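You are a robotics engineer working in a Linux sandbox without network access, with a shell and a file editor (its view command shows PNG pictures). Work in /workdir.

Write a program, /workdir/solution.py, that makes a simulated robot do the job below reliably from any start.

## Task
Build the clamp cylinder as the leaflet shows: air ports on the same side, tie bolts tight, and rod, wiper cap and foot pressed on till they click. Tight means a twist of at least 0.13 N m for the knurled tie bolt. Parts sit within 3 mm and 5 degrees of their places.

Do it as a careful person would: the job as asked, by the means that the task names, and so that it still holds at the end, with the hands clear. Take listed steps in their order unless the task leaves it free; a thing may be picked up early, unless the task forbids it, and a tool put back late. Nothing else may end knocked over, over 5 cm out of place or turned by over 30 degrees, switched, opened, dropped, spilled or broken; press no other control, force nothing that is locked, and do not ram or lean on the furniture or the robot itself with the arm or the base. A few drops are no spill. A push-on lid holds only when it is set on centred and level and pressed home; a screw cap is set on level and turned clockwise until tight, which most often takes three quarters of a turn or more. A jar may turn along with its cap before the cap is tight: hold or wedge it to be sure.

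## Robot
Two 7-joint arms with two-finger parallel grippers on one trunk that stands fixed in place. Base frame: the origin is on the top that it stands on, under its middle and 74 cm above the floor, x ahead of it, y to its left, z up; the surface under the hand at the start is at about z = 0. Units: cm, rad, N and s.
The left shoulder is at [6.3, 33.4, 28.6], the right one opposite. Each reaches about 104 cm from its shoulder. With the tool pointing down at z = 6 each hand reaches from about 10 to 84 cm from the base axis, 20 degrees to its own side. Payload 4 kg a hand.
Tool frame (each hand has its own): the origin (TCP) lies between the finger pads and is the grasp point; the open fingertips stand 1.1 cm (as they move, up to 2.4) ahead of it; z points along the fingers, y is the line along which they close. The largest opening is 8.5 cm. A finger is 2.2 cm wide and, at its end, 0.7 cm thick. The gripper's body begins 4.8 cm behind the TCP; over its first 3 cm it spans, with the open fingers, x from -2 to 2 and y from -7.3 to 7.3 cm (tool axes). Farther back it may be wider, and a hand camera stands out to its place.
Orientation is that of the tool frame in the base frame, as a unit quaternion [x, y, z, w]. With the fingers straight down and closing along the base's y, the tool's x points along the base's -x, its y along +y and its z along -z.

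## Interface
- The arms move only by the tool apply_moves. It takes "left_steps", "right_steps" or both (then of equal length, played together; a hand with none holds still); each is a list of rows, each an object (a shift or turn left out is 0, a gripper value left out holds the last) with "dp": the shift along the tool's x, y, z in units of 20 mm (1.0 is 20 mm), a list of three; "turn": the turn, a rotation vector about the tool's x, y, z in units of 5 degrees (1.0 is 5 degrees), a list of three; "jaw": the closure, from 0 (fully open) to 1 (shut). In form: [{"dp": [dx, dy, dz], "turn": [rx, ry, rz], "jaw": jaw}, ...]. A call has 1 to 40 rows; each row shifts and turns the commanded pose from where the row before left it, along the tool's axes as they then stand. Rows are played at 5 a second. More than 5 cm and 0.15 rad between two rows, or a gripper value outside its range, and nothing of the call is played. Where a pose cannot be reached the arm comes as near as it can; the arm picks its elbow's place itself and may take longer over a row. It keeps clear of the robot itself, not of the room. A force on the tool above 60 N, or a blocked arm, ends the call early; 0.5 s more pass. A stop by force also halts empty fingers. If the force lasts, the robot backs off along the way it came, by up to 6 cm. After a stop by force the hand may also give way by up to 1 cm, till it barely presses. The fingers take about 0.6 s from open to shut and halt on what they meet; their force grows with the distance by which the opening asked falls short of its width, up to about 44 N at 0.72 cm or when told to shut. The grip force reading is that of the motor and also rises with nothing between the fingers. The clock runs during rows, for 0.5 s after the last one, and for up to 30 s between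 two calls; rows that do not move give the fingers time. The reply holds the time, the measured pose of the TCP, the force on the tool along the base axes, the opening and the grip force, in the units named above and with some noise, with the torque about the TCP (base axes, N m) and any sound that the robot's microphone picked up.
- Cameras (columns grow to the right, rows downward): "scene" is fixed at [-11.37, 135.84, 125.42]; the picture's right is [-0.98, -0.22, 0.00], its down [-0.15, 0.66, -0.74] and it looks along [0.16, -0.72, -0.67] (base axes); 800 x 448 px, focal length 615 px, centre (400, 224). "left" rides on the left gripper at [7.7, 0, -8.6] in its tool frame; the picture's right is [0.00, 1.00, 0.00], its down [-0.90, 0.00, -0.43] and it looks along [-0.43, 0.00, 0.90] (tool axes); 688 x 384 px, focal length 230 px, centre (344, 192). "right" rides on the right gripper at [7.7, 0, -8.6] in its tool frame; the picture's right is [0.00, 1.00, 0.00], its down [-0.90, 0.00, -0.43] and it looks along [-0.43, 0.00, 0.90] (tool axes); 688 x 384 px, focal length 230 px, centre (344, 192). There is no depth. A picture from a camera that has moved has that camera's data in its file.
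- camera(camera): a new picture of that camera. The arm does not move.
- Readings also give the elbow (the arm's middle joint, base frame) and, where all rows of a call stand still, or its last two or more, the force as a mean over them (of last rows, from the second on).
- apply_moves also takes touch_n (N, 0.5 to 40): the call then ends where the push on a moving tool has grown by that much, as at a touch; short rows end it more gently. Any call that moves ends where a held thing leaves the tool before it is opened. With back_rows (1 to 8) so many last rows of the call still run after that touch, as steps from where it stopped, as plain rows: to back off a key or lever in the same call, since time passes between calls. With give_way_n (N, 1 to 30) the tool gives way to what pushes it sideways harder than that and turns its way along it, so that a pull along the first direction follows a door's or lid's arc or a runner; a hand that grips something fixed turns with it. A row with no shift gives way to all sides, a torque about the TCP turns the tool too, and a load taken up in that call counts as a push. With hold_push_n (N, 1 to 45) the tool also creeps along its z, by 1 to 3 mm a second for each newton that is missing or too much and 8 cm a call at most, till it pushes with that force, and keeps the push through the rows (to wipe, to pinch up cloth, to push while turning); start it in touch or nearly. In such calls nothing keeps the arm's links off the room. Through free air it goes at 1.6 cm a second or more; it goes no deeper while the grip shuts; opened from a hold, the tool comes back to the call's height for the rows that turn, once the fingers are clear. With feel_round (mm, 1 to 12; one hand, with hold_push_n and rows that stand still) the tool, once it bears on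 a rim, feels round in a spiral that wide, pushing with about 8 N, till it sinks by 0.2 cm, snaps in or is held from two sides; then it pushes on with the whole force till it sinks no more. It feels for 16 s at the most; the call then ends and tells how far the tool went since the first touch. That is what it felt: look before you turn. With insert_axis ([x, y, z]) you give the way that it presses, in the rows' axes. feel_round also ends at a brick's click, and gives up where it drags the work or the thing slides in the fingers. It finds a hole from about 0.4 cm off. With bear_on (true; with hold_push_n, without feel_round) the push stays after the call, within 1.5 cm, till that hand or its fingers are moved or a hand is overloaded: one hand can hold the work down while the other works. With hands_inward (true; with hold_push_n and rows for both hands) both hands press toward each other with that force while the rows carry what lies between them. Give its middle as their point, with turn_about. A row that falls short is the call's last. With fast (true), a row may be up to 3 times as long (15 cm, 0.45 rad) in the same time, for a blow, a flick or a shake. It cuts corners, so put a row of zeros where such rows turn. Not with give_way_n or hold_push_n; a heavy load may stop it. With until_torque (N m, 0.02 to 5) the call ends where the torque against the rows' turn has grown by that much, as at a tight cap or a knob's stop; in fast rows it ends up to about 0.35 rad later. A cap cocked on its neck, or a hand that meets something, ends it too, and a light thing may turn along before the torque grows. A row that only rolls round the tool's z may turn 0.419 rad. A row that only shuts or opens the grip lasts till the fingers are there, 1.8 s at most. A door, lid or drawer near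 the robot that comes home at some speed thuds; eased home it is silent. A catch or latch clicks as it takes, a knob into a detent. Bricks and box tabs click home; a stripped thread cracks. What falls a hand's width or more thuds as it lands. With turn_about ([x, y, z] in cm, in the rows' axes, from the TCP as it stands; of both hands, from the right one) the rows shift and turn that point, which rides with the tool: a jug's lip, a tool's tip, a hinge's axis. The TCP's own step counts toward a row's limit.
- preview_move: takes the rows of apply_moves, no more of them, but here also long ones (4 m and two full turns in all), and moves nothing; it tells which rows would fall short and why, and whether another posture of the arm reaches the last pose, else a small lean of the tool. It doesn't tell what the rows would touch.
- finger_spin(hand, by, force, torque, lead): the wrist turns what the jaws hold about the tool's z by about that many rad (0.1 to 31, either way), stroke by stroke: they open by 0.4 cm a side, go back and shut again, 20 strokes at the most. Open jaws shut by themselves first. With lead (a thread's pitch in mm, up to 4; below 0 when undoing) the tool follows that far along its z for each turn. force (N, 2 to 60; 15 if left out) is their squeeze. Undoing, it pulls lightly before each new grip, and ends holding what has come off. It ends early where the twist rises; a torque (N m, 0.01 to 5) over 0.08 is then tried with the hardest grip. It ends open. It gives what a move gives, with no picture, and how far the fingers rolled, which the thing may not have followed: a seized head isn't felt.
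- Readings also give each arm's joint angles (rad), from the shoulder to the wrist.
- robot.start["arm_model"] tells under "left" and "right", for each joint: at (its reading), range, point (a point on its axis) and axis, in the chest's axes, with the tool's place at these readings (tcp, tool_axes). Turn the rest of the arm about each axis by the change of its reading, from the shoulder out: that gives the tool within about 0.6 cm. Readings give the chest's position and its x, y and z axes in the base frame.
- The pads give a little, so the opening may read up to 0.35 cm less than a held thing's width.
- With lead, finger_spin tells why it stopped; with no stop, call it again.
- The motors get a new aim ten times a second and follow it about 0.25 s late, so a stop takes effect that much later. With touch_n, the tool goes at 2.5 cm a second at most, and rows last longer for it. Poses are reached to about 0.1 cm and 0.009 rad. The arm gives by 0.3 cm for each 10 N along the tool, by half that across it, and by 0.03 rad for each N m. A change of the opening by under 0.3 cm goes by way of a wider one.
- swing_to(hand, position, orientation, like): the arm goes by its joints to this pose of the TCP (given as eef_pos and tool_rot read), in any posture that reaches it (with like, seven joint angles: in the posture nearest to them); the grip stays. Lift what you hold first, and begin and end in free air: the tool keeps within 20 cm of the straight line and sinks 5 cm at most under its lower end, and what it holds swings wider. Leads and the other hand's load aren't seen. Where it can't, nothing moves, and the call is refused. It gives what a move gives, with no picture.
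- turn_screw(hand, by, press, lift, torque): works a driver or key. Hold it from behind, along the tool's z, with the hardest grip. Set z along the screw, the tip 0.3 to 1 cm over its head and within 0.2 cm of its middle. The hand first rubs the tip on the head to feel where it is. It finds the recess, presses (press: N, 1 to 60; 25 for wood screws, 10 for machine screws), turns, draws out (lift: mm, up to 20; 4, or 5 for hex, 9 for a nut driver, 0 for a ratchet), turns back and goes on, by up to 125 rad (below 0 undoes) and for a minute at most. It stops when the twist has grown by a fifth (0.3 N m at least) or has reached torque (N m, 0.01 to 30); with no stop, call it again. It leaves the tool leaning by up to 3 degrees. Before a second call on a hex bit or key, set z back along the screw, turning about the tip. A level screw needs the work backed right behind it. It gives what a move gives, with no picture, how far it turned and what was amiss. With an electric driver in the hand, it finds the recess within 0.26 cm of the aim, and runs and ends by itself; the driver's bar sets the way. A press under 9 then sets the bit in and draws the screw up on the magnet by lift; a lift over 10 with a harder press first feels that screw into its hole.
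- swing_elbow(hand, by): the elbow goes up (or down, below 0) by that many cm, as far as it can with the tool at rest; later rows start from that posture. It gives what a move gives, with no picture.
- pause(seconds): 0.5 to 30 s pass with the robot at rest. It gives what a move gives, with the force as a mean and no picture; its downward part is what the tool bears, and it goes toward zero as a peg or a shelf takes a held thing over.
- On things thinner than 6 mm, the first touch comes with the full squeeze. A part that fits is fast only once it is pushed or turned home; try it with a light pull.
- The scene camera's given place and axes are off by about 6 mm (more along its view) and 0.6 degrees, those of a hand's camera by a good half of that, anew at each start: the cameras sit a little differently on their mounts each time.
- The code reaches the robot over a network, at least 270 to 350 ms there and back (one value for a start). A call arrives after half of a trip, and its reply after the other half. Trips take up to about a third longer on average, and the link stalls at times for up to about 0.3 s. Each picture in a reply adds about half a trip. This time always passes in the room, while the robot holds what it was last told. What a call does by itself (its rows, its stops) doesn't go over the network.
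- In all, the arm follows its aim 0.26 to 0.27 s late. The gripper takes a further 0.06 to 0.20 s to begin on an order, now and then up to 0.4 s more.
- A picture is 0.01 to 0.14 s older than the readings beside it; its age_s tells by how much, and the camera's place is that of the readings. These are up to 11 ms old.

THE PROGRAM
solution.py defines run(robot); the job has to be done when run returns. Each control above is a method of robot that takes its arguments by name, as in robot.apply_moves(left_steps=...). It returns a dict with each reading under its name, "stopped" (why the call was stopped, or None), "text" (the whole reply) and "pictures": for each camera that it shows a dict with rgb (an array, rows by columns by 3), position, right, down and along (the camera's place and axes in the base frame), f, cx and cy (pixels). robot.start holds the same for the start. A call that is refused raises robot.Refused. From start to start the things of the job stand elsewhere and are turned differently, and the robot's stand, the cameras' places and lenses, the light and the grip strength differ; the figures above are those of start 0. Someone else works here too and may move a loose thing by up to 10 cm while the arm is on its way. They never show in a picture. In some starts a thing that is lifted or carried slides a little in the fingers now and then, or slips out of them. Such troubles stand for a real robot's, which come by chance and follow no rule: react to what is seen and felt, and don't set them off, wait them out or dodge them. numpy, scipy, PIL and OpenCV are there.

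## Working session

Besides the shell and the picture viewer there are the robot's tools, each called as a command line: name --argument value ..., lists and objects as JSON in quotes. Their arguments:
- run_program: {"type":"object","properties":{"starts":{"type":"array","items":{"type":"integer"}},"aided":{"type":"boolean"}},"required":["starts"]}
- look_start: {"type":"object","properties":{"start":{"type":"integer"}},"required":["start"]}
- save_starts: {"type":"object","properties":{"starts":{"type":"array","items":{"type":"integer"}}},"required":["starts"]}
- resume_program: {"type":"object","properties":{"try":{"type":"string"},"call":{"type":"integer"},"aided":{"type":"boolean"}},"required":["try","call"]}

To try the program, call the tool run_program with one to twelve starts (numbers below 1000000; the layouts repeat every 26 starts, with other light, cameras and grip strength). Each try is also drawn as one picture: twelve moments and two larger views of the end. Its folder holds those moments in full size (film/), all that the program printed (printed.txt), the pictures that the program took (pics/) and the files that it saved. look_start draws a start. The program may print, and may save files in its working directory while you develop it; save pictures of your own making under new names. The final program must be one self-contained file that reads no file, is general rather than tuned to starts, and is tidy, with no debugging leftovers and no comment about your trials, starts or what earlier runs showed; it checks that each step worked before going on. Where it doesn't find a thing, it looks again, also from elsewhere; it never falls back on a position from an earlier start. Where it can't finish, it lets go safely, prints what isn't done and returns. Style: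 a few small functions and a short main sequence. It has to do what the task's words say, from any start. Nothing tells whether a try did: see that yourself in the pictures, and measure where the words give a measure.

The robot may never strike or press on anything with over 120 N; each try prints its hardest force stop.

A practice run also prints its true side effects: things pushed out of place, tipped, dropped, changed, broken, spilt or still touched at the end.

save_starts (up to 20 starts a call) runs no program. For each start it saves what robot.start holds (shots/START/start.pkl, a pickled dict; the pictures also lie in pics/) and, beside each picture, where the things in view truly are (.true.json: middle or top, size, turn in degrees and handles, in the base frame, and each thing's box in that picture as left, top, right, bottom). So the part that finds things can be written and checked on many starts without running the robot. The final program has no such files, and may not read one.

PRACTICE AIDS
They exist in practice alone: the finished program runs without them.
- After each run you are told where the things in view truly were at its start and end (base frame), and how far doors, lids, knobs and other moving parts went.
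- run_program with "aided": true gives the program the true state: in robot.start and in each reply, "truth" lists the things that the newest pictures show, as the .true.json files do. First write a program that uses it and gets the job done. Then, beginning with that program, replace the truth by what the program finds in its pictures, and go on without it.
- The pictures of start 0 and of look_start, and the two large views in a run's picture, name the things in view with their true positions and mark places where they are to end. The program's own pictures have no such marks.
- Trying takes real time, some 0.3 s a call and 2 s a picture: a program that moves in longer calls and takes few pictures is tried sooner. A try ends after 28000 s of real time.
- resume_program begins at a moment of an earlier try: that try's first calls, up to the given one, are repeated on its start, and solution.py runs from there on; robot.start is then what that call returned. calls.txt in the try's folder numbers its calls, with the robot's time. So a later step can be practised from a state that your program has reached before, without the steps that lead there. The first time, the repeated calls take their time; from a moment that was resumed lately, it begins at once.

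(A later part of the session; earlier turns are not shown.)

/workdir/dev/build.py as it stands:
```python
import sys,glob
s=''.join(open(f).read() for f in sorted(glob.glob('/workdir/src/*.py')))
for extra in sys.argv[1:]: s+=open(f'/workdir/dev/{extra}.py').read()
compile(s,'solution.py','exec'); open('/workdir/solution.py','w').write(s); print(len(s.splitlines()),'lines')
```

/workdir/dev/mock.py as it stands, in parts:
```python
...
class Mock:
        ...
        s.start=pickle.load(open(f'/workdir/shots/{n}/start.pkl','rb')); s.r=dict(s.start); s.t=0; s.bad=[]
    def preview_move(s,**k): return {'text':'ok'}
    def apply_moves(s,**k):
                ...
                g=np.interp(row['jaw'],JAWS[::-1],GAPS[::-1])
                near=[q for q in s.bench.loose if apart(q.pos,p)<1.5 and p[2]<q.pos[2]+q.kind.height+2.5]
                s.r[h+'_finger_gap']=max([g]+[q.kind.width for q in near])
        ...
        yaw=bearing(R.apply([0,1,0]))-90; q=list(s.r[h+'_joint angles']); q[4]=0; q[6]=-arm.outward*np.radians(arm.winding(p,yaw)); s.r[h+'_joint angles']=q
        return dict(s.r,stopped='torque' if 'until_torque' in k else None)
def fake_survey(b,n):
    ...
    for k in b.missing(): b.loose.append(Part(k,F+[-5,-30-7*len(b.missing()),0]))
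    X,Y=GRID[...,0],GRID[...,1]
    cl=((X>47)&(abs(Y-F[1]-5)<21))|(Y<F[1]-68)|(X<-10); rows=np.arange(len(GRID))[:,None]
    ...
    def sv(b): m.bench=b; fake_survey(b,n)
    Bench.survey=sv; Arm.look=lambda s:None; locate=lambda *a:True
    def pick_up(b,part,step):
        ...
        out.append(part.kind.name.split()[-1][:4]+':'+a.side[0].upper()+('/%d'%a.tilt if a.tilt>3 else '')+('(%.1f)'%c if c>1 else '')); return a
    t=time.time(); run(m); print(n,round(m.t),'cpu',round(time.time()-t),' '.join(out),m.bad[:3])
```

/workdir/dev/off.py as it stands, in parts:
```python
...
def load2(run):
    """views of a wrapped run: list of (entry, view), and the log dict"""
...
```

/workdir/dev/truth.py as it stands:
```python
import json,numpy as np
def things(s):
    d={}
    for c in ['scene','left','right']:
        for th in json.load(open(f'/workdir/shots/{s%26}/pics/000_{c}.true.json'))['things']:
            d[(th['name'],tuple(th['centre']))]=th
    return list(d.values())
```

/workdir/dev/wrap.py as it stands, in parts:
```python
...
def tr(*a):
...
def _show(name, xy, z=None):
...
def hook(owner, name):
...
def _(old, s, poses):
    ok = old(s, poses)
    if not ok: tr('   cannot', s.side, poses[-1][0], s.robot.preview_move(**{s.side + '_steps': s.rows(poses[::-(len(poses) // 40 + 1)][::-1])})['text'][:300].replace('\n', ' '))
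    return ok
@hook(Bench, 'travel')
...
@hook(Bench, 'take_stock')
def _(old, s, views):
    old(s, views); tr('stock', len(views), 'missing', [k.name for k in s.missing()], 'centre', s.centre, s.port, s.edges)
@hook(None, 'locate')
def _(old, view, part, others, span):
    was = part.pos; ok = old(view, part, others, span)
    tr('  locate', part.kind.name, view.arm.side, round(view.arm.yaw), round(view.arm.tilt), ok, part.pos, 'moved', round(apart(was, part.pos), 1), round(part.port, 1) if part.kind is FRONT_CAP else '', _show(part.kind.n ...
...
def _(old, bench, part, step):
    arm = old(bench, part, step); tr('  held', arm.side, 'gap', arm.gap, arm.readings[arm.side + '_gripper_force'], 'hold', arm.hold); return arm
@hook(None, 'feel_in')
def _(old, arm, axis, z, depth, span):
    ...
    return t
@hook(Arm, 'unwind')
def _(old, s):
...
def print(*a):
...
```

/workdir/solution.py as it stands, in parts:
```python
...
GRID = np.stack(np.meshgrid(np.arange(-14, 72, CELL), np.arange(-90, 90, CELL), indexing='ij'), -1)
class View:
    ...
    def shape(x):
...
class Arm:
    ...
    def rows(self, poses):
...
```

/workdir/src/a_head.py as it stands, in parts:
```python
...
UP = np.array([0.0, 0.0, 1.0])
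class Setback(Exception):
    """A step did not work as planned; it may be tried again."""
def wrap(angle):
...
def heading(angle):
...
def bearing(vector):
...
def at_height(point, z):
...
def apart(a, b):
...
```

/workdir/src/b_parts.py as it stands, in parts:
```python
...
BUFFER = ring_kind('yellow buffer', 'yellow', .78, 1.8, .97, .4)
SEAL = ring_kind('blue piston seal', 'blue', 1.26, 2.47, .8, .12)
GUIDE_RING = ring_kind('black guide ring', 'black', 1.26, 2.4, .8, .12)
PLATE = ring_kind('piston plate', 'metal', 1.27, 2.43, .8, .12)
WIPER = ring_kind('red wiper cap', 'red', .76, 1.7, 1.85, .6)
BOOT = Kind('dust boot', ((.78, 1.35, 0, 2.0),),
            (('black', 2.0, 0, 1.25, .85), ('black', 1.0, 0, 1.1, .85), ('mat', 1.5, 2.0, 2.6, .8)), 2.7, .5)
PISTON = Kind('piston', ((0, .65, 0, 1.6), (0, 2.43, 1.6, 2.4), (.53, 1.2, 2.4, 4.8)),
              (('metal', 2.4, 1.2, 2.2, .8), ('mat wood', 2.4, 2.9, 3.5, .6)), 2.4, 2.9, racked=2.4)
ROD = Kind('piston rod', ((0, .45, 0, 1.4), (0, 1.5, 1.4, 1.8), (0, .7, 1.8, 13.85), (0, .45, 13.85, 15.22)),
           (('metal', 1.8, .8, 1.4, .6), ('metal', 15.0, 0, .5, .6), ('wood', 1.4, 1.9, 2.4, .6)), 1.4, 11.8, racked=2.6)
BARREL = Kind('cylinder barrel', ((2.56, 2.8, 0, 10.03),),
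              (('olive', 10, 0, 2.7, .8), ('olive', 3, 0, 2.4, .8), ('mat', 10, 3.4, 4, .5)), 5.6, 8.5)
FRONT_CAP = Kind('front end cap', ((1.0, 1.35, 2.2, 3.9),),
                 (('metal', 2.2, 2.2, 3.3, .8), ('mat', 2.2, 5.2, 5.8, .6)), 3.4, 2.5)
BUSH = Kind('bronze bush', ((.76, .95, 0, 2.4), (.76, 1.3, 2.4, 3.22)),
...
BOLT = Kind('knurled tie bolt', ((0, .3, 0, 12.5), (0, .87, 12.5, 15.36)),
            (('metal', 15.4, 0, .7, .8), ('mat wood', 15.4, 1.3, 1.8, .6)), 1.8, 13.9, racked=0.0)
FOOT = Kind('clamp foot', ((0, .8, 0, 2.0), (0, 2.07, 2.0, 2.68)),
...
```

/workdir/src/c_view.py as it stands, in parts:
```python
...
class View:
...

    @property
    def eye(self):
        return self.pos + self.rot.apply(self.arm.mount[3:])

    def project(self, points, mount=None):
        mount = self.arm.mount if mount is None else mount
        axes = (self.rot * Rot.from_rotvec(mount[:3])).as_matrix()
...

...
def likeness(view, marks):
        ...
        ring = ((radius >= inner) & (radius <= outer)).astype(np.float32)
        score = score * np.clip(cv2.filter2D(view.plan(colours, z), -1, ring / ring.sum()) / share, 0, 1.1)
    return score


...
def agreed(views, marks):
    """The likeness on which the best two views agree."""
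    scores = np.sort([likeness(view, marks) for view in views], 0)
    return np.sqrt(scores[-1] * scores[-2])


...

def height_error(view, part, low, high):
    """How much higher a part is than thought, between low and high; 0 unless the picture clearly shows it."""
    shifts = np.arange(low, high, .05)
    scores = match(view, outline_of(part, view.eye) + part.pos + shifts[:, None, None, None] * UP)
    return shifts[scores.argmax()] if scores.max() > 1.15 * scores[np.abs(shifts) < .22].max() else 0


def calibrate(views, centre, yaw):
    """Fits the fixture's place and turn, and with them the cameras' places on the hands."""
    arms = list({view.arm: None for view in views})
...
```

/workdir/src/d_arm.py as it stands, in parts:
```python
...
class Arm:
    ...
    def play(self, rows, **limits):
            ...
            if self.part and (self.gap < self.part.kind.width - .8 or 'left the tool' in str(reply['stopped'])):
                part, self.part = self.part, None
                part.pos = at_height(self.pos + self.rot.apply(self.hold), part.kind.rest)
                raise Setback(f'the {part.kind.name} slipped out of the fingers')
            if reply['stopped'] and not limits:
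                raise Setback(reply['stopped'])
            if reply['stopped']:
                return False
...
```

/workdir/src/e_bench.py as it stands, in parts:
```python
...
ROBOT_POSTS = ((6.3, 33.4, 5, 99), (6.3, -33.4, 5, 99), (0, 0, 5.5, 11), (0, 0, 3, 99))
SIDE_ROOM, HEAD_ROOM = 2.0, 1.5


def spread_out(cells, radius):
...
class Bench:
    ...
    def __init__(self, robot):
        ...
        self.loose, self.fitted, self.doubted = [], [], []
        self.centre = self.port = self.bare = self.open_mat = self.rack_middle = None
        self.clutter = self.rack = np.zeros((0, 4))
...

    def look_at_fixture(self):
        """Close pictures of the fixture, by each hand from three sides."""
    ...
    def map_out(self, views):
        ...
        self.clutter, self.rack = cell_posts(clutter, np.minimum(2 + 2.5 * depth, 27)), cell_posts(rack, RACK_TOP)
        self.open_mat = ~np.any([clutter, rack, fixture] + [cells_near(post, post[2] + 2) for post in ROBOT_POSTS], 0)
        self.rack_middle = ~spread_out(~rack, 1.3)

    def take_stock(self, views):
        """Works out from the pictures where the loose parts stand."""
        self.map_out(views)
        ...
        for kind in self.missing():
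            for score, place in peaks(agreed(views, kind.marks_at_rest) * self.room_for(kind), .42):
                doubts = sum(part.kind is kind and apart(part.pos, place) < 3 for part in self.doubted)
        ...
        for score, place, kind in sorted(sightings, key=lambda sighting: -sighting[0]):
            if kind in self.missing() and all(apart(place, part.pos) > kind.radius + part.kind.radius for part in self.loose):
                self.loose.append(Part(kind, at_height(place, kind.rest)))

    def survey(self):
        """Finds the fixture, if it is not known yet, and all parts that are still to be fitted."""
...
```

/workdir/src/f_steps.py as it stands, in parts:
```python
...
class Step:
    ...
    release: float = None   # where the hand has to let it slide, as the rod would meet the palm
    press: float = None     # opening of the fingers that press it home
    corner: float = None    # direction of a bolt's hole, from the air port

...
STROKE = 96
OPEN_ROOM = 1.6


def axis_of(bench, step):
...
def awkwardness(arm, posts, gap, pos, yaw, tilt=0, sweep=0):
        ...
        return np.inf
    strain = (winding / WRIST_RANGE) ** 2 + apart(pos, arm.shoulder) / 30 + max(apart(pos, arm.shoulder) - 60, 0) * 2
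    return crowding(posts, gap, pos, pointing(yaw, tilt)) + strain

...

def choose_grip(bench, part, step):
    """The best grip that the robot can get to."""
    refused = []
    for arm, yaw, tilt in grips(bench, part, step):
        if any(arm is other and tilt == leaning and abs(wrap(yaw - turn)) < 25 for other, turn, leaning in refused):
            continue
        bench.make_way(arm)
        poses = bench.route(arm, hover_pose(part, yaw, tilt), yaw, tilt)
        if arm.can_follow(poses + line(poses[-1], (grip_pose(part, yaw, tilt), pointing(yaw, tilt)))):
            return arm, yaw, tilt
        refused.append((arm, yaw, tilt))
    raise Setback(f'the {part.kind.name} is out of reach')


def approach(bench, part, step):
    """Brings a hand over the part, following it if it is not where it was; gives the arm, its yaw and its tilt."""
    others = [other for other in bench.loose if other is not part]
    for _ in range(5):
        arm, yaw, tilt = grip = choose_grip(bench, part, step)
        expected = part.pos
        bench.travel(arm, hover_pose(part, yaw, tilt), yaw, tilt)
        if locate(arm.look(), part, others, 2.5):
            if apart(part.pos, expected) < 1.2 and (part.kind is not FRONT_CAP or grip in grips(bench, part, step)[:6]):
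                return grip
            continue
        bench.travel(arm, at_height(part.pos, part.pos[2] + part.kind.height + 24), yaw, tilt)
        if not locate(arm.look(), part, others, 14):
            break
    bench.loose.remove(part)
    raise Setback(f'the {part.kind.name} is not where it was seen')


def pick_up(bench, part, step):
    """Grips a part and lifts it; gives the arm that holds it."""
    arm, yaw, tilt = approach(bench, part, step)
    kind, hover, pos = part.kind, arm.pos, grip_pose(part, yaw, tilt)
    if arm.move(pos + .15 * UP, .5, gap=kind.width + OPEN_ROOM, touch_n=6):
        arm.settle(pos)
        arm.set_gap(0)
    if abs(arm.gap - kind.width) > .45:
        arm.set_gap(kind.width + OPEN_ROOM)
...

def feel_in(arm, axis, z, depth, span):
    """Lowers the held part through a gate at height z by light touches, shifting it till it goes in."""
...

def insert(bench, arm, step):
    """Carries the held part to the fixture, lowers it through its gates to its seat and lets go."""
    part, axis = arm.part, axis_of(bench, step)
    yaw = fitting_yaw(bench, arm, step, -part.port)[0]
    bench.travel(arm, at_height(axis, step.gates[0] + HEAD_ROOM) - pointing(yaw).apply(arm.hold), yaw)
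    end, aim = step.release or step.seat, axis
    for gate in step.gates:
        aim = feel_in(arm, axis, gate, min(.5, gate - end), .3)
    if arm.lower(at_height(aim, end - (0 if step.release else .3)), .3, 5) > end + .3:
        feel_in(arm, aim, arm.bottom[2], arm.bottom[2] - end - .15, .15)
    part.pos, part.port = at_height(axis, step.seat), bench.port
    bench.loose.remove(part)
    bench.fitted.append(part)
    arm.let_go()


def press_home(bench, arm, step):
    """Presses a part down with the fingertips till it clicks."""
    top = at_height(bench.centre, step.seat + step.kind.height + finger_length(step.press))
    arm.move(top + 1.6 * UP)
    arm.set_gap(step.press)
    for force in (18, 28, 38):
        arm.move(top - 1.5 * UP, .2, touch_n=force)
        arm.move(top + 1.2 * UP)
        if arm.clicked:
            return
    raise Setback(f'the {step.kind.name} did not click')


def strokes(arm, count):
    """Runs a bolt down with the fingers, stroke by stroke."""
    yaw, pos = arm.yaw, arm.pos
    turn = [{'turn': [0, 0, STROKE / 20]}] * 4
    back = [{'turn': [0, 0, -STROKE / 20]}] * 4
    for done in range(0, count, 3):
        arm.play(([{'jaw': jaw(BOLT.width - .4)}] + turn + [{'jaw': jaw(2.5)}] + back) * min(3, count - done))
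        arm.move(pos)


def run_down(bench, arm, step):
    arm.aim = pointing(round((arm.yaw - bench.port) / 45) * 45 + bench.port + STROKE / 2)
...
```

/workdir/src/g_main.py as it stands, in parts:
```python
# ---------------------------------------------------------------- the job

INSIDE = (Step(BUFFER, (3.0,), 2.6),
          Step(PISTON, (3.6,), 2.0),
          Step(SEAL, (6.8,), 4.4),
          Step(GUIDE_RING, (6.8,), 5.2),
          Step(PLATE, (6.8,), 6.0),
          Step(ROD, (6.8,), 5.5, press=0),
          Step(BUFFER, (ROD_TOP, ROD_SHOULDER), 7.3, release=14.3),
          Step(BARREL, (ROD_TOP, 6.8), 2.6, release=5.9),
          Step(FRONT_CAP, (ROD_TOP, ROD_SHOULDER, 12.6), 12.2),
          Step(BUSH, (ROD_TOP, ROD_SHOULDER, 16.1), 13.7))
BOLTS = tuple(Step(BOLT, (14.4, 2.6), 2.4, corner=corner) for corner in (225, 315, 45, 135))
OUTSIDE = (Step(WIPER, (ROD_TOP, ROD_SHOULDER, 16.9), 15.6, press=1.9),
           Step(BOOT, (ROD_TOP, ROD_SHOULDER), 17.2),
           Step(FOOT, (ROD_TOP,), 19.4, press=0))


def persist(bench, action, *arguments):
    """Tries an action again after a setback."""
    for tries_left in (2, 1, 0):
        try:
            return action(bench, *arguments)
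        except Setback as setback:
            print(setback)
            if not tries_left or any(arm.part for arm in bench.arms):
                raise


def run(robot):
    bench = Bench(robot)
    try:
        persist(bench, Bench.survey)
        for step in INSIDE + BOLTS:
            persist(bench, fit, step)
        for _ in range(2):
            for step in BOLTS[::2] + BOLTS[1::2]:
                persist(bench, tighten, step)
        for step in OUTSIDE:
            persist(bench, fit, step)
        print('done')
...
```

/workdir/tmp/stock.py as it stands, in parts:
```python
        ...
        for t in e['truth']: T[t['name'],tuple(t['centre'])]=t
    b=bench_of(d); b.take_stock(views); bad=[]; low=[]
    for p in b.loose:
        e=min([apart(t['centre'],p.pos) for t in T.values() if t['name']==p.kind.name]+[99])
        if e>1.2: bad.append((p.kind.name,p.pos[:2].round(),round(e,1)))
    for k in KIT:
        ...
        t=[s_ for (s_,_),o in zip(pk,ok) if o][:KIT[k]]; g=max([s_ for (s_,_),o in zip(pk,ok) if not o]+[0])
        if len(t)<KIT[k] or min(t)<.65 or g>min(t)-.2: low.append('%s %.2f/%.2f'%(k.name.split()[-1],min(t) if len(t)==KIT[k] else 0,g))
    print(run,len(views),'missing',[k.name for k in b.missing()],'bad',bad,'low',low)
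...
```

```bash
cd /workdir
python3 - <<'E'
def sub(f,a,b,n=1):
    s=open(f).read(); assert s.count(a)>=1,(f,a); open(f,'w').write(s.replace(a,b,n))
f='src/c_view.py'
sub(f,'''    """The likeness on which the best two views agree."""
    scores = np.sort([likeness(view, marks) for view in views], 0)
    return np.sqrt(scores[-1] * scores[-2])
''','''    """The likeness on which the best two views agree, unless another view shows mat in place of the first ring."""
    scores = np.sort([likeness(view, marks) for view in views], 0)
    denial = np.max([likeness(view, [('mat', *marks[0][1:4], 1)]) for view in views], 0)
    return np.sqrt(scores[-1] * scores[-2]) * np.clip(2.4 - 3.5 * denial, 0, 1)
''')
f='src/e_bench.py'
sub(f,"~np.any([clutter, rack, fixture] + [cells_near(post, post[2] + 2) for post in ROBOT_POSTS], 0)","~np.any([spread_out(clutter, 1.6), rack, fixture, *bases], 0)")
sub(f,"        self.open_mat =","        bases = [cells_near(post, post[2] + 2) for post in ROBOT_POSTS]\n        self.open_mat =")
sub(f,'''    def take_stock(self, views):
        """Works out from the pictures where the loose parts stand."""''','''    def take_stock(self, views, least=LIKELY):
        """Works out from the pictures where the loose parts stand, from sightings with at least this score."""''')
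sub(f,"* self.room_for(kind), .42):","* self.room_for(kind), .3):")
sub(f,"            if kind in self.missing() and all(apart(place, part.pos) > kind.radius + part.kind.radius for part in self.loose):\n",
"            clear = all(apart(place, part.pos) > kind.radius + part.kind.radius for part in self.loose)\n            if score > least and clear and kind in self.missing():\n")
sub(f,"SIDE_ROOM, HEAD_ROOM = 2.0, 1.5\n","SIDE_ROOM, HEAD_ROOM = 2.0, 1.5\nLIKELY, SURE = .45, .8\n")
s=open(f).read()
i=s.index('    def survey(')
s=s[:i]+'''    def find_fixture(self, views):
        sightings = peaks(agreed(views, FIXTURE_MARKS), .5)
        if not sightings:
            raise Setback('the fixture was not found')
        self.centre = at_height(sightings[0][1], 0)
        self.take_stock(views)
        close = self.look_at_fixture()
        self.centre, yaw = calibrate(close + views, *square_pose(close[1], FIXTURE_OUTLINE, self.centre, 1.2))
        self.port = port_side(close, self.centre, yaw)

    def survey(self):
        """Finds the fixture, if it is not known yet, and all parts that are still to be fitted."""
        views = self.look_over()
        if self.port is None:
            self.find_fixture(views)
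        self.take_stock(views, SURE)
        if any(kind.racked is not None for kind in self.missing()):
            views += self.look_at_rack()
        if any(kind.racked is None for kind in self.missing()):
            views += self.look_round_bases()
        self.take_stock(views)
'''
s=s.replace('''    def look_at_fixture(self):''','''    def look_at_rack(self):
        """Pictures from over the two halves of the rack."""
        spots = [at_height(half.mean(0), 32) for half in np.array_split(self.rack[self.rack[:, 1].argsort()], 2) if len(half)]
        arm = min(self.arms, key=lambda arm: sum(apart(spot, arm.shoulder) for spot in spots))
        self.make_way(arm)
        return self.look_from(arm, [(spot, bearing(spot - arm.shoulder) + 180) for spot in spots])

    def look_at_fixture(self):''')
open(f,'w').write(s)
E
sed -i 's/if e>1.2: bad/if e>1.2 and not (p.kind is BOLT and abs(e-4.8)<.5): bad/; s/^    b=bench_of(d); b.take_stock(views)/    T["x"]=dict(name=BOLT.name,centre=d["centre"]+[6,-39.9,0])\n    b=bench_of(d); b.take_stock(views)/' tmp/stock.py; python3 tmp/stock.py 014_start16 014_start21 014_start9 015_start16 015_start19 015_start21 015_start22 015_start4 015_start9 | cut -c1-250
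```

```text
014_start16 13 missing [] bad [] low []
014_start21 13 missing ['yellow buffer'] bad [] low ['buffer 0.00/0.00']
014_start9 10 missing [] bad [('cylinder barrel', array([18.,  8.]), np.float64(1.9))] low ['barrel 0.00/0.80']
015_start16 10 missing ['knurled tie bolt'] bad [] low ['rod 0.61/0.00', 'bolt 0.00/0.40']
015_start19 10 missing [] bad [] low ['cap 1.20/1.14']
015_start21 14 missing [] bad [] low ['rod 0.90/0.78', 'cap 1.19/1.12']
015_start22 10 missing ['piston rod'] bad [] low ['rod 0.56/0.00', 'bush 0.59/0.56', 'bolt 0.00/0.57']
015_start4 10 missing [] bad [] low ['bush 0.86/0.66']
015_start9 10 missing [] bad [] low ['rod 0.83/0.80']
```

```bash
cd /workdir && python3 - <<'E'
def sub(f,a,b,n=1):
    s=open(f).read(); assert s.count(a)>=1,(f,a); open(f,'w').write(s.replace(a,b,n))
sub('src/b_parts.py',"""            (('metal', 15.4, 0, .7, .8), ('mat wood', 15.4, 1.3, 1.8, .6)), 1.8, 13.9, racked=0.0)""",
"""            (('metal', 15.4, 0, .7, .8), ('mat wood', 15.4, 1.3, 1.8, .6), ('wood', 4, .5, 1.4, .55)), 1.8, 13.9, racked=0.0)""")
sub('tmp/stock.py',"low.append('%s %.2f/%.2f'%(k.name.split()[-1],min(t) if len(t)==KIT[k] else 0,g))","low.append('%s %.2f/%.2f%s'%(k.name.split()[-1],min(t) if len(t)==KIT[k] else 0,g,[p.round() for s_,p in pk if s_==g][:1]))")
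E
python3 tmp/stock.py 014_start16 015_start16 015_start19 015_start21 015_start22 015_start4 015_start9 | cut -c1-250; python3 -c "
import sys; sys.path.insert(0,'dev')
from truth import things
for s in (19,21,9): print([(t['name'].split()[-1],t['centre'][:2]) for t in things(s) if t['name'] in('front end cap','piston','piston rod')])"
```

```text
014_start16 13 missing [] bad [] low []
015_start16 10 missing ['knurled tie bolt'] bad [] low ['rod 0.61/0.00[]', 'bolt 0.00/0.25[array([ 37., -30.])]']
015_start19 10 missing [] bad [] low ['cap 1.20/1.14[array([-14., -22.])]']
015_start21 14 missing [] bad [] low ['rod 0.90/0.78[array([33.,  2.])]', 'cap 1.19/1.12[array([-14.,  16.])]']
015_start22 10 missing ['knurled tie bolt'] bad [] low ['rod 0.56/0.00[]', 'bush 0.59/0.56[array([28., 11.])]', 'bolt 0.00/0.32[array([ 37., -30.])]']
015_start4 10 missing [] bad [] low ['bush 0.86/0.66[array([42., 26.])]']
015_start9 10 missing [] bad [] low ['rod 0.83/0.80[array([ 38., -10.])]']
[('piston', [32.0, -18.5]), ('cap', [15.5, 17.7]), ('rod', [32.0, -25.3])]
[('piston', [32.0, 1.5]), ('cap', [34.8, 49.2]), ('rod', [32.0, -5.3])]
[('piston', [37.0, -8.5]), ('cap', [13.3, 18.7]), ('rod', [37.0, -15.3])]
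```

```bash
cd /workdir && python3 - <<'E'
def sub(f,a,b,n=1):
    s=open(f).read(); assert s.count(a)>=1,(f,a); open(f,'w').write(s.replace(a,b,n))
def between(f,a,b,new):
    s=open(f).read(); i=s.index(a); j=s.index(b,i) if b else len(s); open(f,'w').write(s[:i]+new+s[j:])
sub('src/c_view.py',"cv2.filter2D(view.plan(colours, z), -1, ring / ring.sum()) / share, 0, 1.1)",
 "cv2.filter2D(view.plan(colours, z), -1, ring / ring.sum(), borderType=0) / share, 0, 1.1)")
between('src/c_view.py','def height_error','def calibrate','''def height_error(view, part, low, high):
    """How much higher a part's top is than thought, between low and high; 0 unless the picture clearly shows it."""
    outline, shifts = outline_of(part, view.eye), np.arange(low, high, .05)
    top = outline[outline[:, 0, 2] > outline[:, 0, 2].max() - .01] + part.pos
    scores = match(view, top + shifts[:, None, None, None] * UP)
    return shifts[scores.argmax()] if scores.max() > 1.2 * scores[np.abs(shifts) < .22].max() else 0


''')
sub('src/e_bench.py',"[spread_out(clutter, 1.6), rack,","[spread_out(clutter | ~convex(largest(self.bare)), 1.6), rack,")
sub('src/e_bench.py',"        self.open_mat = ~np.any([spread_out(clutter | ~convex(largest(self.bare)), 1.6), rack,","        margin = spread_out(clutter | ~convex(largest(self.bare)), 1.6)\n        self.open_mat = ~np.any([margin, rack,")
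f='src/d_arm.py'
sub(f,'''                part, self.part = self.part, None
                part.pos = at_height(self.pos + self.rot.apply(self.hold), part.kind.rest)
                raise Setback(f'the {part.kind.name} slipped out of the fingers')
''','''                part = self.part
                part.pos = at_height(self.bottom, part.kind.rest)
                with suppress(Setback):
                    self.let_go()
                raise Setback(f'the {part.kind.name} slipped out of the fingers')
''')
f='src/f_steps.py'
sub(f,"    press: float = None     # opening of the fingers that press it home\n","    click: bool = False     # whether it has to be pressed home till it clicks\n")
sub(f,'''    strain = (winding / WRIST_RANGE) ** 2 + apart(pos, arm.shoulder) / 30 + max(apart(pos, arm.shoulder) - 60, 0) * 2
''','''    out, across = apart(pos, arm.shoulder), apart(pos, arm.shoulder * [1, -1, 1])
    strain = (winding / WRIST_RANGE) ** 2 + out / 30 + 2 * max(out - 60, 0) + max(20 - across, 0)
''')
between(f,'def choose_grip','def feel_in','''def choose_grip(bench, part, step):
    """The best grip that the robot can get to."""
    refused = []
    for arm, yaw, tilt in grips(bench, part, step):
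        if len(refused) > 24 or any(arm is other and abs(tilt - leaning) + abs(wrap(yaw - turn)) / 5 < 6
                                    for other, turn, leaning in refused):
            continue
        bench.make_way(arm)
        poses = bench.route(arm, hover_pose(part, yaw, tilt), yaw, tilt)
        if arm.can_follow(poses + line(poses[-1], (grip_pose(part, yaw, tilt), pointing(yaw, tilt)))):
            return arm, yaw, tilt
        refused.append((arm, yaw, tilt))
    for arm in bench.arms:
        bench.make_way(arm)
        arm.unwind()
    raise bench.doubt(part, 'is out of reach')


def approach(bench, part, step):
    """Brings a hand over the part, following it if it is not where it was; gives the arm, its yaw and its tilt."""
    room = bench.room_for(part.kind, but=part)
    for _ in range(5):
        arm, yaw, tilt = grip = choose_grip(bench, part, step)
        expected = part.pos
        bench.travel(arm, hover_pose(part, yaw, tilt), yaw, tilt)
        if locate(arm.look(), part, room, 2.5):
            if apart(part.pos, expected) < 1.2 and (part.kind is not FRONT_CAP or grip in grips(bench, part, step)[:6]):
                return grip
            continue
        bench.travel(arm, at_height(part.pos, part.top + 24), yaw, tilt)
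        if not locate(arm.look(), part, room, 14):
            break
    raise bench.doubt(part, 'is not where it was seen')


def pick_up(bench, part, step):
    """Grips a part and lifts it; gives the arm that holds it."""
    arm, yaw, tilt = approach(bench, part, step)
    kind, hover, pos = part.kind, arm.pos, grip_pose(part, yaw, tilt)
    if arm.move(pos + .15 * UP, .5, gap=kind.width + OPEN_ROOM, touch_n=6):
        arm.settle(pos)
        arm.set_gap(0)
    if abs(arm.gap - kind.width) > .45:
        arm.set_gap(kind.width + OPEN_ROOM)
        arm.move(hover)
        raise bench.doubt(part, 'was missed by the fingers')
    arm.part, arm.hold = part, arm.rot.inv().apply(part.pos - arm.pos) * [1, 0, 1]
    part.port -= arm.yaw
    arm.move(hover if tilt else arm.pos + 6 * UP, 2)
    return arm


def put_down(bench, arm):
    """Sets the held part down on a free spot of the bench that is easy to reach."""
    part, tilt = arm.part, round(arm.tilt)
    posts = np.vstack([bench.posts(but=part), ROBOT_POSTS])
    covered = np.vstack([posts, cell_posts(~bench.bare, 0)])

    def cost(spot, yaw):
        room = min(level_room(spot[None], covered).min() - part.kind.radius, 7)
        pos = spot - pointing(yaw, tilt).apply(arm.hold)
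        return awkwardness(arm, posts, part.kind.width + 1.1, pos, yaw, tilt) + (7 - room) ** 2 + apart(spot, part.pos) / 30

    spot, yaw = min(((at_height(arm.shoulder + radius * heading(azimuth), 0), azimuth + 180 + turn)
                     for radius in range(29, 48, 3) for azimuth in range(-70, 71, 5) for turn in (-40, 0, 40)),
                    key=lambda option: cost(*option))
    bench.travel(arm, spot + 2 * UP - pointing(yaw, tilt).apply(arm.hold), yaw, tilt)
    arm.lower(spot - .5 * UP, .25, 4)
    part.pos, part.port = spot, part.port + arm.yaw
    arm.let_go()
    arm.move(arm.pos - arm.aim.apply([0, 0, 6]))


def put_back(bench, arm):
    """Sticks the held part back into its hole in the rack."""
    home = arm.part.pos
    yaw = bearing(home - arm.shoulder) + 180
    yaw = min(yaw + np.arange(-90, 91, 15), key=lambda yaw: awkwardness(
        arm, bench.posts(but=arm.part), arm.gap + 1.1, home - pointing(yaw).apply(arm.hold), yaw))
    bench.travel(arm, at_height(home, RACK_TOP + HEAD_ROOM) - pointing(yaw).apply(arm.hold), yaw)
    arm.lower(feel_in(arm, home, RACK_TOP, .8, .5) - .3 * UP, .3, 5)
    arm.let_go()


def take(bench, step):
    """Takes up a part for a step in an upright grip; gives the arm that holds it."""
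    if all(part.kind is not step.kind for part in bench.loose):
        bench.survey()
    parts = [part for part in bench.loose if part.kind is step.kind]
    if not parts:
        raise Setback(f'the {step.kind.name} was not found')
    part = min(parts, key=lambda part: apart(part.pos, bench.centre))
    for _ in range(3):
        arm = pick_up(bench, part, step)
        if abs(arm.tilt) < 3:
            return arm
        put_down(bench, arm)
    raise Setback(f'no upright grip on the {step.kind.name}')


''')
between(f,'def insert(',None,'''def insert(bench, arm, step):
    """Carries the held part to the fixture, lowers it through its gates to its seat and lets go."""
    part, axis = arm.part, axis_of(bench, step)
    yaw = fitting_yaw(bench, arm, step, -part.port)[0]
    bench.travel(arm, at_height(axis, step.gates[0] + HEAD_ROOM) - pointing(yaw).apply(arm.hold), yaw)
    arm.hold[2] -= height_error(arm.look(), Part(part.kind, arm.bottom, part.port + arm.yaw), -1.4, .3)
    end, aim = step.release or step.seat, axis
    for gate in step.gates:
        aim = feel_in(arm, axis, gate, min(.5, gate - end), .3)
    if arm.lower(at_height(aim, end - (0 if step.release else .3)), .3, 5) > end + .3:
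        feel_in(arm, aim, arm.bottom[2], arm.bottom[2] - end - .15, .15)
    if step.corner is not None:
        start_thread(bench, arm, step)
    part.pos, part.port = at_height(axis, step.seat), bench.port
    bench.loose.remove(part)
    bench.fitted.append(part)
    arm.let_go()


def press(arm, part, force):
    """Presses on the top of a fitted part with the fingertips."""
    gap = max(part.kind.width - 1.5, 0) if part.kind.tubes[-1][0] else 0
    top = at_height(part.pos, part.top + finger_length(gap))
    arm.move(at_height(top, max(arm.pos[2], top[2] + 1.6)))
    arm.set_gap(gap)
    arm.move(at_height(top, max(top[2] - 1.5, (ROD_TOP - 4.3) * (part.top > 7.5))), .2, touch_n=force)
    arm.move(arm.pos + 1.2 * UP)


def press_home(arm, part):
    for force in (18, 28, 38):
        press(arm, part, force)
        if arm.clicked:
            return
    raise Setback(f'the {part.kind.name} did not click')


def look_at_work(bench, arm):
    arm.move(at_height(arm.pos, max(part.top for part in bench.fitted) + 6))
    return arm.look()


def check_seat(bench, arm, step):
    """Looks whether the part that was let go lies on its seat, and helps it down if it does not."""
    part = bench.fitted[-1]
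    for _ in range(3):
        if not height_error(look_at_work(bench, arm), part, -.2, (step.release or step.seat) - step.seat + 1.5):
            return
        press(arm, part, 10)
    raise Setback(f'the {part.kind.name} does not lie on its seat')


def square_cap(bench, arm):
    """Turns the front cap till its port and its holes stand over those of the rear cap."""
    cap = bench.fitted[-1]
    for _ in range(4):
        seen = Part(FRONT_CAP, cap.pos)
        pin_down(look_at_work(bench, arm), seen)
        error = wrap(bench.port - seen.port)
        if abs(error) < 1.2:
            return
        if arm.move(grip_pose(cap, arm.yaw, 0), .5, gap=FRONT_CAP.width + 1.1, touch_n=6):
            arm.set_gap(0)
            arm.aim = pointing(arm.yaw + np.clip(error, -45, 45))
            arm.move(arm.pos)
            arm.set_gap(FRONT_CAP.width + 1.1)
    raise Setback('the air ports are not in line')


# ---------------------------------------------------------------- the tie bolts

def strokes(bench, arm, step, count):
    """Runs a bolt down with the fingers, stroke by stroke."""
    pos = at_height(axis_of(bench, step), 16.4 + finger_length(BOLT.width))
    turn = [{'turn': [0, 0, STROKE / 20]}] * 4
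    back = [{'turn': [0, 0, -STROKE / 20]}] * 4
    for _ in range(count // 3):
        arm.move(pos, gap=2.5)
        arm.play(([{'jaw': jaw(BOLT.width - .4)}] + turn + [{'jaw': jaw(2.5)}] + back) * 3)


def start_thread(bench, arm, step):
    """Gives the held bolt its first turns, and tries with a light pull whether the thread has taken."""
    arm.set_gap(2.5)
    arm.aim = pointing(round((arm.yaw - bench.port) / 45) * 45 + bench.port + STROKE / 2)
    strokes(bench, arm, step, 9)
    arm.set_gap(0)
    if arm.move(arm.pos + UP, .15, touch_n=5):
        raise Setback('a tie bolt has not taken')


def twist(arm, pos, yaw, angle, torque):
    """One stroke with the hardest grip; tells whether the twist has reached the torque."""
    arm.aim = pointing(yaw + angle / 2)
    arm.move(pos)
    arm.set_gap(0)
    reached = not arm.play([{'turn': [0, 0, 1]}] * round(angle / 5), until_torque=torque)
    arm.set_gap(2.5)
    arm.aim = pointing(arm.yaw)
    return reached


def tighten(bench, step):
    """Turns a bolt till the twist is enough; gives the arm, the place and the yaw of the grip."""
    arm = min(bench.arms, key=lambda arm: fitting_yaw(bench, arm, step)[1] + min(apart(arm.pos, bench.centre), 20) / 10)
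    yaw, pos = fitting_yaw(bench, arm, step)[0], at_height(axis_of(bench, step), 16.3 + finger_length(BOLT.width))
    bench.make_way(arm)
    arm.set_gap(2.8)
    bench.travel(arm, pos + 2 * UP, yaw)
    if not arm.move(pos, .5, touch_n=6):
        raise Setback('the fingers met something at a tie bolt')
    if not any(twist(arm, pos, yaw, STROKE, TIGHT) for _ in range(10)):
        raise Setback('a tie bolt does not get tight')
    return arm, pos, yaw


def tighten_hard(bench, step):
    """Tightens a bolt, and adds a margin as far as the fingers can."""
    twist(*tighten(bench, step), 40, 1.5 * TIGHT)


''')
sub(f,"OPEN_ROOM = 1.6\n","OPEN_ROOM = 1.6\nTIGHT = .16\n")
sub('src/b_parts.py','''    @property
    def posts(self):''','''    @property
    def top(self):
        return self.pos[2] + self.kind.height

    @property
    def posts(self):''')
open('src/g_main.py','w').write('''# ---------------------------------------------------------------- the job

INSIDE = (Step(BUFFER, (3.0,), 2.6),
          Step(PISTON, (3.6,), 2.0),
          Step(SEAL, (6.8,), 4.4),
          Step(GUIDE_RING, (6.8,), 5.2),
          Step(PLATE, (6.8,), 6.0),
          Step(ROD, (6.8,), 5.5, click=True),
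          Step(BUFFER, (ROD_TOP, ROD_SHOULDER), 7.3, release=14.3),
          Step(BARREL, (ROD_TOP, 6.8), 2.6, release=5.9),
          Step(FRONT_CAP, (ROD_TOP, ROD_SHOULDER, 12.6), 12.2),
          Step(BUSH, (ROD_TOP, ROD_SHOULDER, 16.1), 13.7))
BOLTS = tuple(Step(BOLT, (14.4, 2.6), 2.4, corner=corner) for corner in (225, 315, 45, 135))
OUTSIDE = (Step(WIPER, (ROD_TOP, ROD_SHOULDER, 16.9), 15.4, release=16.0, click=True),
           Step(BOOT, (ROD_TOP, ROD_SHOULDER), 17.3),
           Step(FOOT, (ROD_TOP,), 19.5, click=True))


def recover(bench):
    """Frees the hands after a setback: what they hold goes back into the rack or on the bench."""
    for arm in bench.arms:
        arm.aim = arm.rot
        with suppress(Setback):
            if arm.part and arm.part.kind.racked is not None:
                put_back(bench, arm)
        with suppress(Setback):
            put_down(bench, arm) if arm.part else arm.set_gap(arm.gap + 1)


def persist(bench, action, *arguments):
    """Tries an action again after a setback."""
    for tries_left in range(5, -1, -1):
        try:
            return action(bench, *arguments)
        except Setback as setback:
            print(setback)
            recover(bench)
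            if not tries_left or any(arm.part for arm in bench.arms):
                raise


def place(bench, step):
    arm = take(bench, step)
    arm.clicked = False
    insert(bench, arm, step)
    return arm


def fit(bench, step):
    """One step of the leaflet, with its check."""
    arm = persist(bench, place, step)
    if step.click:
        press_home(arm, bench.fitted[-1])
    elif step.kind is BOLT:
        strokes(bench, arm, step, 12)
    elif step.kind is FRONT_CAP:
        square_cap(bench, arm)
    else:
        check_seat(bench, arm, step)


def run(robot):
    bench = Bench(robot)
    try:
        persist(bench, Bench.survey)
        for step in INSIDE + BOLTS:
            fit(bench, step)
        for action in (tighten, tighten, tighten_hard):
            for step in BOLTS[::2] + BOLTS[1::2]:
                persist(bench, action, step)
        for step in OUTSIDE:
            fit(bench, step)
        print('done')
    except Setback as setback:
        print('not done:', setback)
    for arm in bench.arms:
        with suppress(Setback):
            bench.park(arm)
''')
E
cat > tmp/seat.py <<'E'
exec(open('/workdir/dev/off.py').read())
import collections
K={k.name:k for k in KIT}; R=collections.defaultdict(list); H=collections.defaultdict(list); C=[]
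for run in ['014_start16','014_start21','014_start9','015_start16','015_start19','015_start21','015_start22','015_start4','015_start9']:
    L,d=load2(run); steps=list(INSIDE+BOLTS+OUTSIDE); b=type('B',(),dict(centre=d['centre'],port=d['port']))
    i=0
    for e in L:
        if e['tag']=='after':
            st=steps[i]; i+=1; v=e['view']; p=Part(st.kind,at_height(axis_of(b,st),st.seat),d['port'])
            R[(i,st.kind.name)].append('%.1f'%height_error(v,p,-.2,(st.release or st.seat)-st.seat+1.5))
            q=Part(st.kind,p.pos-.8*UP,p.port); R[(i,st.kind.name)][-1]+='/%.1f'%height_error(v,q,-.2,1.5)
            if st.kind is FRONT_CAP:
                pin_down(v,p); C.append((round(p.port,1),[t['yaw']+270 for t in e['truth'] if 'front' in t['name']],(p.pos-b.centre)[:2]))
        if e['tag']=='held':
            v=e['view']; k=K[e['kind']]; p=Part(k,v.pos+v.rot.apply(e['hold']),e['port']+bearing(v.rot.apply([0,1,0]))-90)
            q=Part(k,p.pos+.5*UP,p.port)
            H[k.name].append('%.1f/%.1f'%(height_error(v,p,-1.4,.3),height_error(v,q,-1.4,.3)))
for k,v in R.items(): print(k,*v)
for k,v in H.items(): print(k,*v[:12])
print(C)
E
python3 tmp/seat.py
```

```text
(1, 'yellow buffer') 0.0/0.7 0.0/0.0 0.0/0.9 0.0/0.8 0.0/0.6 0.0/0.9 0.0/0.7 0.0/0.9 0.0/0.7
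(2, 'piston') 0.0/0.8 0.0/0.8 0.0/0.8 0.0/0.7 0.0/0.5 0.0/0.6 0.0/0.8 0.0/0.7 0.0/0.7
(3, 'blue piston seal') 0.0/0.7 0.0/0.0 0.0/0.8 0.0/0.7 0.0/0.6 0.0/0.7 0.0/0.9 0.0/0.6 0.0/0.7
(4, 'black guide ring') 0.0/0.5 0.0/0.0 0.0/0.8 0.0/1.4 0.0/1.4 0.0/1.2 0.0/0.0 0.0/0.6 0.0/0.0
(5, 'piston plate') 0.0/0.8 0.0/0.8 0.0/0.9 0.0/0.8 0.0/0.6 0.0/0.6 0.0/0.9 0.0/0.8 0.0/0.7
(6, 'piston rod') 0.0/0.0 0.0/0.8 0.0/0.4 0.0/0.6 0.0/0.5 0.0/0.6 0.0/0.4 0.0/0.5 0.0/0.6
(7, 'yellow buffer') 0.0/0.0 0.0/0.0 0.0/0.0 0.0/0.0 0.0/0.0 0.0/0.0
(8, 'cylinder barrel') 0.0/1.0 0.0/0.0 0.0/0.7 0.0/0.7 0.0/0.0 0.0/0.0
(9, 'front end cap') 0.0/0.9 0.0/0.8 0.0/0.7 0.0/0.8 0.0/0.6
(10, 'bronze bush') 0.0/0.6 0.0/0.0 0.0/0.0 0.0/0.0
(11, 'knurled tie bolt') 0.0/0.0 0.0/0.0 0.0/0.0
(12, 'knurled tie bolt') 0.0/0.5 0.0/0.0 0.0/0.0
(13, 'knurled tie bolt') 0.0/0.0 0.0/0.4 0.0/0.0
(14, 'knurled tie bolt') 0.0/0.0 0.0/0.4 0.0/0.0
(15, 'red wiper cap') 0.0/0.8 0.0/0.7 0.0/0.7
(16, 'dust boot') 0.0/0.8 0.0/0.9 0.0/0.8
(17, 'clamp foot') 0.0/0.6 0.0/0.7 0.0/0.7
yellow buffer 0.0/-0.6 0.0/-0.7 0.0/-0.6 0.0/-0.5 0.0/-0.5 0.0/-0.6 0.0/-0.5 0.0/-0.5 0.0/-0.5 0.0/-0.5 0.0/-0.6 0.0/-0.6
piston 0.0/-0.5 0.0/-0.6 0.0/-0.4 0.0/-0.5 0.0/-0.6 0.0/-0.6 0.0/-0.5 0.0/-0.6 0.0/-0.5
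blue piston seal 0.0/-0.7 0.0/-0.5 0.0/-0.6 0.0/-0.6 0.0/-0.6 0.0/-0.5 0.0/-0.5 0.0/-0.5 0.0/-0.6
black guide ring 0.0/-0.6 0.0/-0.6 0.0/-0.6 0.0/-0.6 0.0/-0.5 0.0/-0.6 0.0/-0.6 0.0/-0.6 0.0/-0.6
piston plate 0.0/-0.6 0.0/-0.6 0.0/-0.5 0.0/-0.6 0.0/-0.6 0.0/-0.6 0.0/-0.6 0.0/-0.5 0.0/-0.5
piston rod 0.0/-0.4 0.0/-0.3 0.0/-0.7 0.0/-0.5 0.0/-0.7 0.0/-0.6 0.0/-0.6 0.0/-0.5 0.0/-0.8
cylinder barrel 0.0/-0.8 0.0/-0.5 0.0/-0.7 0.0/-0.7 0.0/-0.4 0.0/-0.7
front end cap 0.0/-0.5 0.0/-0.4 0.0/-0.7 0.0/-0.4 0.0/-0.4
bronze bush 0.0/-0.5 0.0/-0.5 0.0/-0.5 0.0/-0.5
knurled tie bolt 0.0/-0.6 0.0/-0.5 0.0/-0.5 0.0/-0.5 0.0/-0.3 0.0/-0.6 0.0/-0.4 0.0/0.0 0.0/-0.5 0.0/0.0 0.0/-0.3 0.0/0.0
red wiper cap 0.0/-0.5 0.0/-0.5 0.0/-0.5
dust boot 0.0/-0.5 0.0/-0.4 0.0/-0.4
clamp foot 0.0/-0.5 0.0/-0.5 0.0/-0.6
[(np.float64(180.3), [180.0], array([0.05, 0.05])), (np.float64(180.2), [180.0], array([0.08, 0.02])), (np.float64(177.1), [177.0], array([-0.,  0.])), (np.float64(179.7), [180.0], array([-0.03,  0.05])), (np.float64(180.6), [180.0], array([0.03, 0.12]))]
```

```bash
cd /workdir && python3 - <<'E'
def sub(f,a,b,n=1):
    s=open(f).read(); assert s.count(a)>=1,(f,a); open(f,'w').write(s.replace(a,b,n))
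def between(f,a,b,new):
    s=open(f).read(); i=s.index(a); j=s.index(b,i) if b else len(s); open(f,'w').write(s[:i]+new+s[j:])
sub('src/f_steps.py',"    gap = max(part.kind.width - 1.5, 0) if part.kind.tubes[-1][0] else 0\n","    inner, outer = part.kind.tubes[-1][:2]\n    gap = max(inner + outer - .7, 1.9) if inner else 0\n")
f='dev/wrap.py'
sub(f,"def _(old, view, part, others, span):\n    was = part.pos; ok = old(view, part, others, span)","def _(old, view, part, room, span):\n    was = part.pos; ok = old(view, part, room, span)")
sub(f,"def _(old, s, views):\n    old(s, views);","def _(old, s, views, *a):\n    old(s, views, *a);")
between(f,"@hook(None, 'feel_in')","@hook(Arm, 'unwind')",'''@hook(None, 'height_error')
def _(old, view, part, low, high):
    e = old(view, part, low, high)
    tr('  in hand' if low < -1 else '  seat', round(view.arm.yaw), 'z', round(part.pos[2], 2), 'err', round(e, 2), _show(part.kind.name, part.pos, part.pos[2]))
    return e
@hook(None, 'pin_down')
def _(old, view, part):
    old(view, part)
    if part.pos[2] > 10: tr('  cap', round(part.port, 1), _show(part.kind.name, part.pos))
@hook(None, 'fit')
def _(old, bench, step):
    _G.update(kind=step.kind.name, axis=axis_of(bench, step))
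    if SHORT and _G.get('grip', 0) > 29 and step.corner not in (None, 225): return
    tr('==', step.kind.name, step.corner or ''); old(bench, step)
@hook(None, 'strokes')
def _(old, bench, arm, step, count):
    if not (SHORT and _G.get('grip', 0) > 29 and count == 12): old(bench, arm, step, count)
@hook(None, 'twist')
def _(old, arm, pos, yaw, angle, torque):
    r = old(arm, pos, yaw, angle, torque)
    if r or angle < 90:
        if AIDED: arm.look('tight')
        tr('  twist', torque, r, 'turned', round(wrap(yaw + angle / 2 - arm.yaw)), _show(BOLT.name, pos))
    if angle < 90 and SHORT:
        for tq in (.13, .16, .2):
            arm.aim = pointing(yaw + 15); arm.move(pos)
            x = arm.robot.finger_spin(hand=arm.side, by=.4, torque=tq, lead=1); arm.readings.update(x); arm.look('tight')
            tr('  spin', tq, x['stopped'], x.get('fingers rolled'), _show(BOLT.name, pos)); arm.aim = pointing(arm.yaw); arm.set_gap(2.5)
    return r
@hook(None, 'persist')
def _(old, bench, action, *a):
    if action.__name__ in ('tighten', 'tighten_hard'):
        if SHORT and _G.get('grip', 0) > 29: return
        tr('==', action.__name__, a[0].corner)
    return old(bench, action, *a)
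''')
sub(f,"arm = old(bench, part, step); tr('  held'","arm = old(bench, part, step); _G.setdefault('grip', arm.readings[arm.side + '_gripper_force']); tr('  held'")
sub(f,"    if not ok: tr('   cannot', s.side, poses[-1][0], s.robot.preview_move(**{s.side + '_steps': s.rows(poses[::-(len(poses) // 40 + 1)][::-1])})['text'][:300].replace('\\n', ' '))","    if not ok: tr('   cannot', s.side, poses[-1][0], s.robot.preview_move(**{s.side + '_steps': s.rows(poses[::-(len(poses) // 40 + 1)][::-1])})['text'][27:160].replace('\\n', ' '))")
open('dev/build.py','w').write('''import sys,glob
s=''.join(open(f).read() for f in sorted(glob.glob('/workdir/src/*.py')))
if 'wrap' in sys.argv: s+=open('/workdir/dev/wrap.py').read()+'\\nSHORT=%s\\n'%('short' in sys.argv)+''.join(open(a).read() for a in sys.argv[1:] if a.endswith('.py'))
open('/workdir/solution.py','w').write(s); compile(s,'solution.py','exec'); print(s.count('\\n'),'lines')
''')
f='dev/mock.py'
sub(f,"    def preview_move","    def swing_elbow(s,**k): return dict(s.r)\n    def swing_to(s,hand,position,orientation,like): s.r[hand+'_eef_pos']=position; s.r[hand+'_tool_rot']=orientation; s.r[hand+'_joint angles']=like; return dict(s.r,stopped=None)\n    def preview_move")
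sub(f,"stopped='torque' if 'until_torque' in k else None","stopped='torque' if 'until_torque' in k or k.get('touch_n')==5 and row['dp'][2]<0 else None")
sub(f,"    X,Y=GRID","    b.bare=b.open_mat=b.rack_middle=np.ones(GRID.shape[:2],bool)\n    X,Y=GRID")
sub(f,"locate=lambda *a:True","locate=lambda *a:True; height_error=lambda *a:0; pin_down=lambda v,p:setattr(p,'port',180)")
sub(f,"near=[q for q in s.bench.loose if","near=[q for q in s.bench.loose if q is arm.part or")
sub(f,"t=time.time(); run(m); print(n,round(m.t),'cpu',round(time.time()-t),' '.join(out),m.bad[:3])","t=time.time(); run(m); print(n,round(m.t),'cpu',round(time.time()-t),' '.join(o for o in out if '/' in o or '(' in o),len(m.bad))")
E
timeout 500 python3 dev/mock.py 0 3 19 21 2>&1 | tail -20 | cut -c1-250
```

```text
done
0 1041 cpu 10 pist:L(113.5) plat:L/18 rod:L(1.1) buff:L/9 bush:L(6.0) bolt:R(1.5) bolt:R(1.5) boot:R/10 0
done
3 1017 cpu 9 pist:R(102.4) seal:L/25 ring:L/31 rod:L(1.1) bush:L(3.8) bolt:R(1.5) bolt:R(1.5) 0
done
19 1072 cpu 9 pist:R(99.9) seal:L(2.8) ring:R(19.9) rod:R(4.5) buff:L/31 barr:L/9 bolt:R(1.5) foot:R/9 0
done
21 1050 cpu 9 buff:L(4.9) pist:L(111.1) seal:L/18 ring:L/31(9.4) buff:R(8.5) bolt:R(1.5) bolt:R(1.5) 2
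```

```bash
cd /workdir
cat > dev/sum.py <<'E'
"""short digest of wrapped runs"""
import sys,glob,re
for f in sorted(glob.glob(f'/workdir/runs/{sys.argv[1]}*/trace.txt')):
    L=open(f).read().splitlines(); kind='';out=[];pecks={};grip=''
    for l in L:
        t=l.split()[0]
        if ' == ' in l: kind=l.split('==')[1].strip().split()[-1]
        if ' held ' in l and not grip: grip=l.split()[5]
        if 'PRINT' in l: out.append(t+' '+l.split('PRINT')[1].strip()[:90])
        if 'TRAVEL FAILED' in l: out.append(l.strip()[:110])
        if ' lower ' in l and 'STOP' in l: pecks[kind]=pecks.get(kind,0)+1
        m=re.search(r'(in hand|seat) \S+ z (\S+) err (\S+) TRUE d=\[\s*(\S+)\s+(\S+)\s*\] z=\[(\S+), \S+\] yaw=\S+ tilt=(\S+)',l)
        if m:
            z,e,dx,dy,tz,tl=map(float,m.groups()[1:])
            if (max(abs(dx),abs(dy))>.22 and kind!='cap' and abs(dx)+abs(dy)<3) or 5>abs(z-tz)>.17 or tl>1 or e: out.append(f'{t} {m[1]} {kind} d={dx},{dy} dz={tz-z:.2f} tilt {tl} err {e}')
        m=re.search(r'locate (.*) (left|right) \S+ \S+ (True|False) .* moved (\S+) .*TRUE d=\[\s*(\S+)\s+(\S+)\s*\]',l)
        if m and (m[3]=='False' or float(m[4])>2 or max(abs(float(m[5])),abs(float(m[6])))>.17 and 'front' not in m[1]): out.append(f'{t} locate {kind} {m[3]} moved {m[4]} d={m[5]},{m[6]}')
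        m=re.search(r'  cap (\S+)',l)
        if m and abs(float(m[1])%360-180)>1: out.append(f'{t} cap {m[1]}')
        if 'thud' in l or 'crack' in l: out.append(t+' HEARD '+('thud' if 'thud' in l else 'crack'))
    print(f.split('/')[-2],'grip',grip,'t',L[-1].split()[0],'stocks',[l.split()[2] for l in L if ' stock ' in l][-1:],'cannot',sum('cannot' in l for l in L),'unwound',sum('unwound' in l for l in L),'pecks',{k:v for k,v in pecks.items() if v>4})
    for o in out[:14]: print('    ',o)
E
python3 dev/build.py wrap short
```

```text
1298 lines
```

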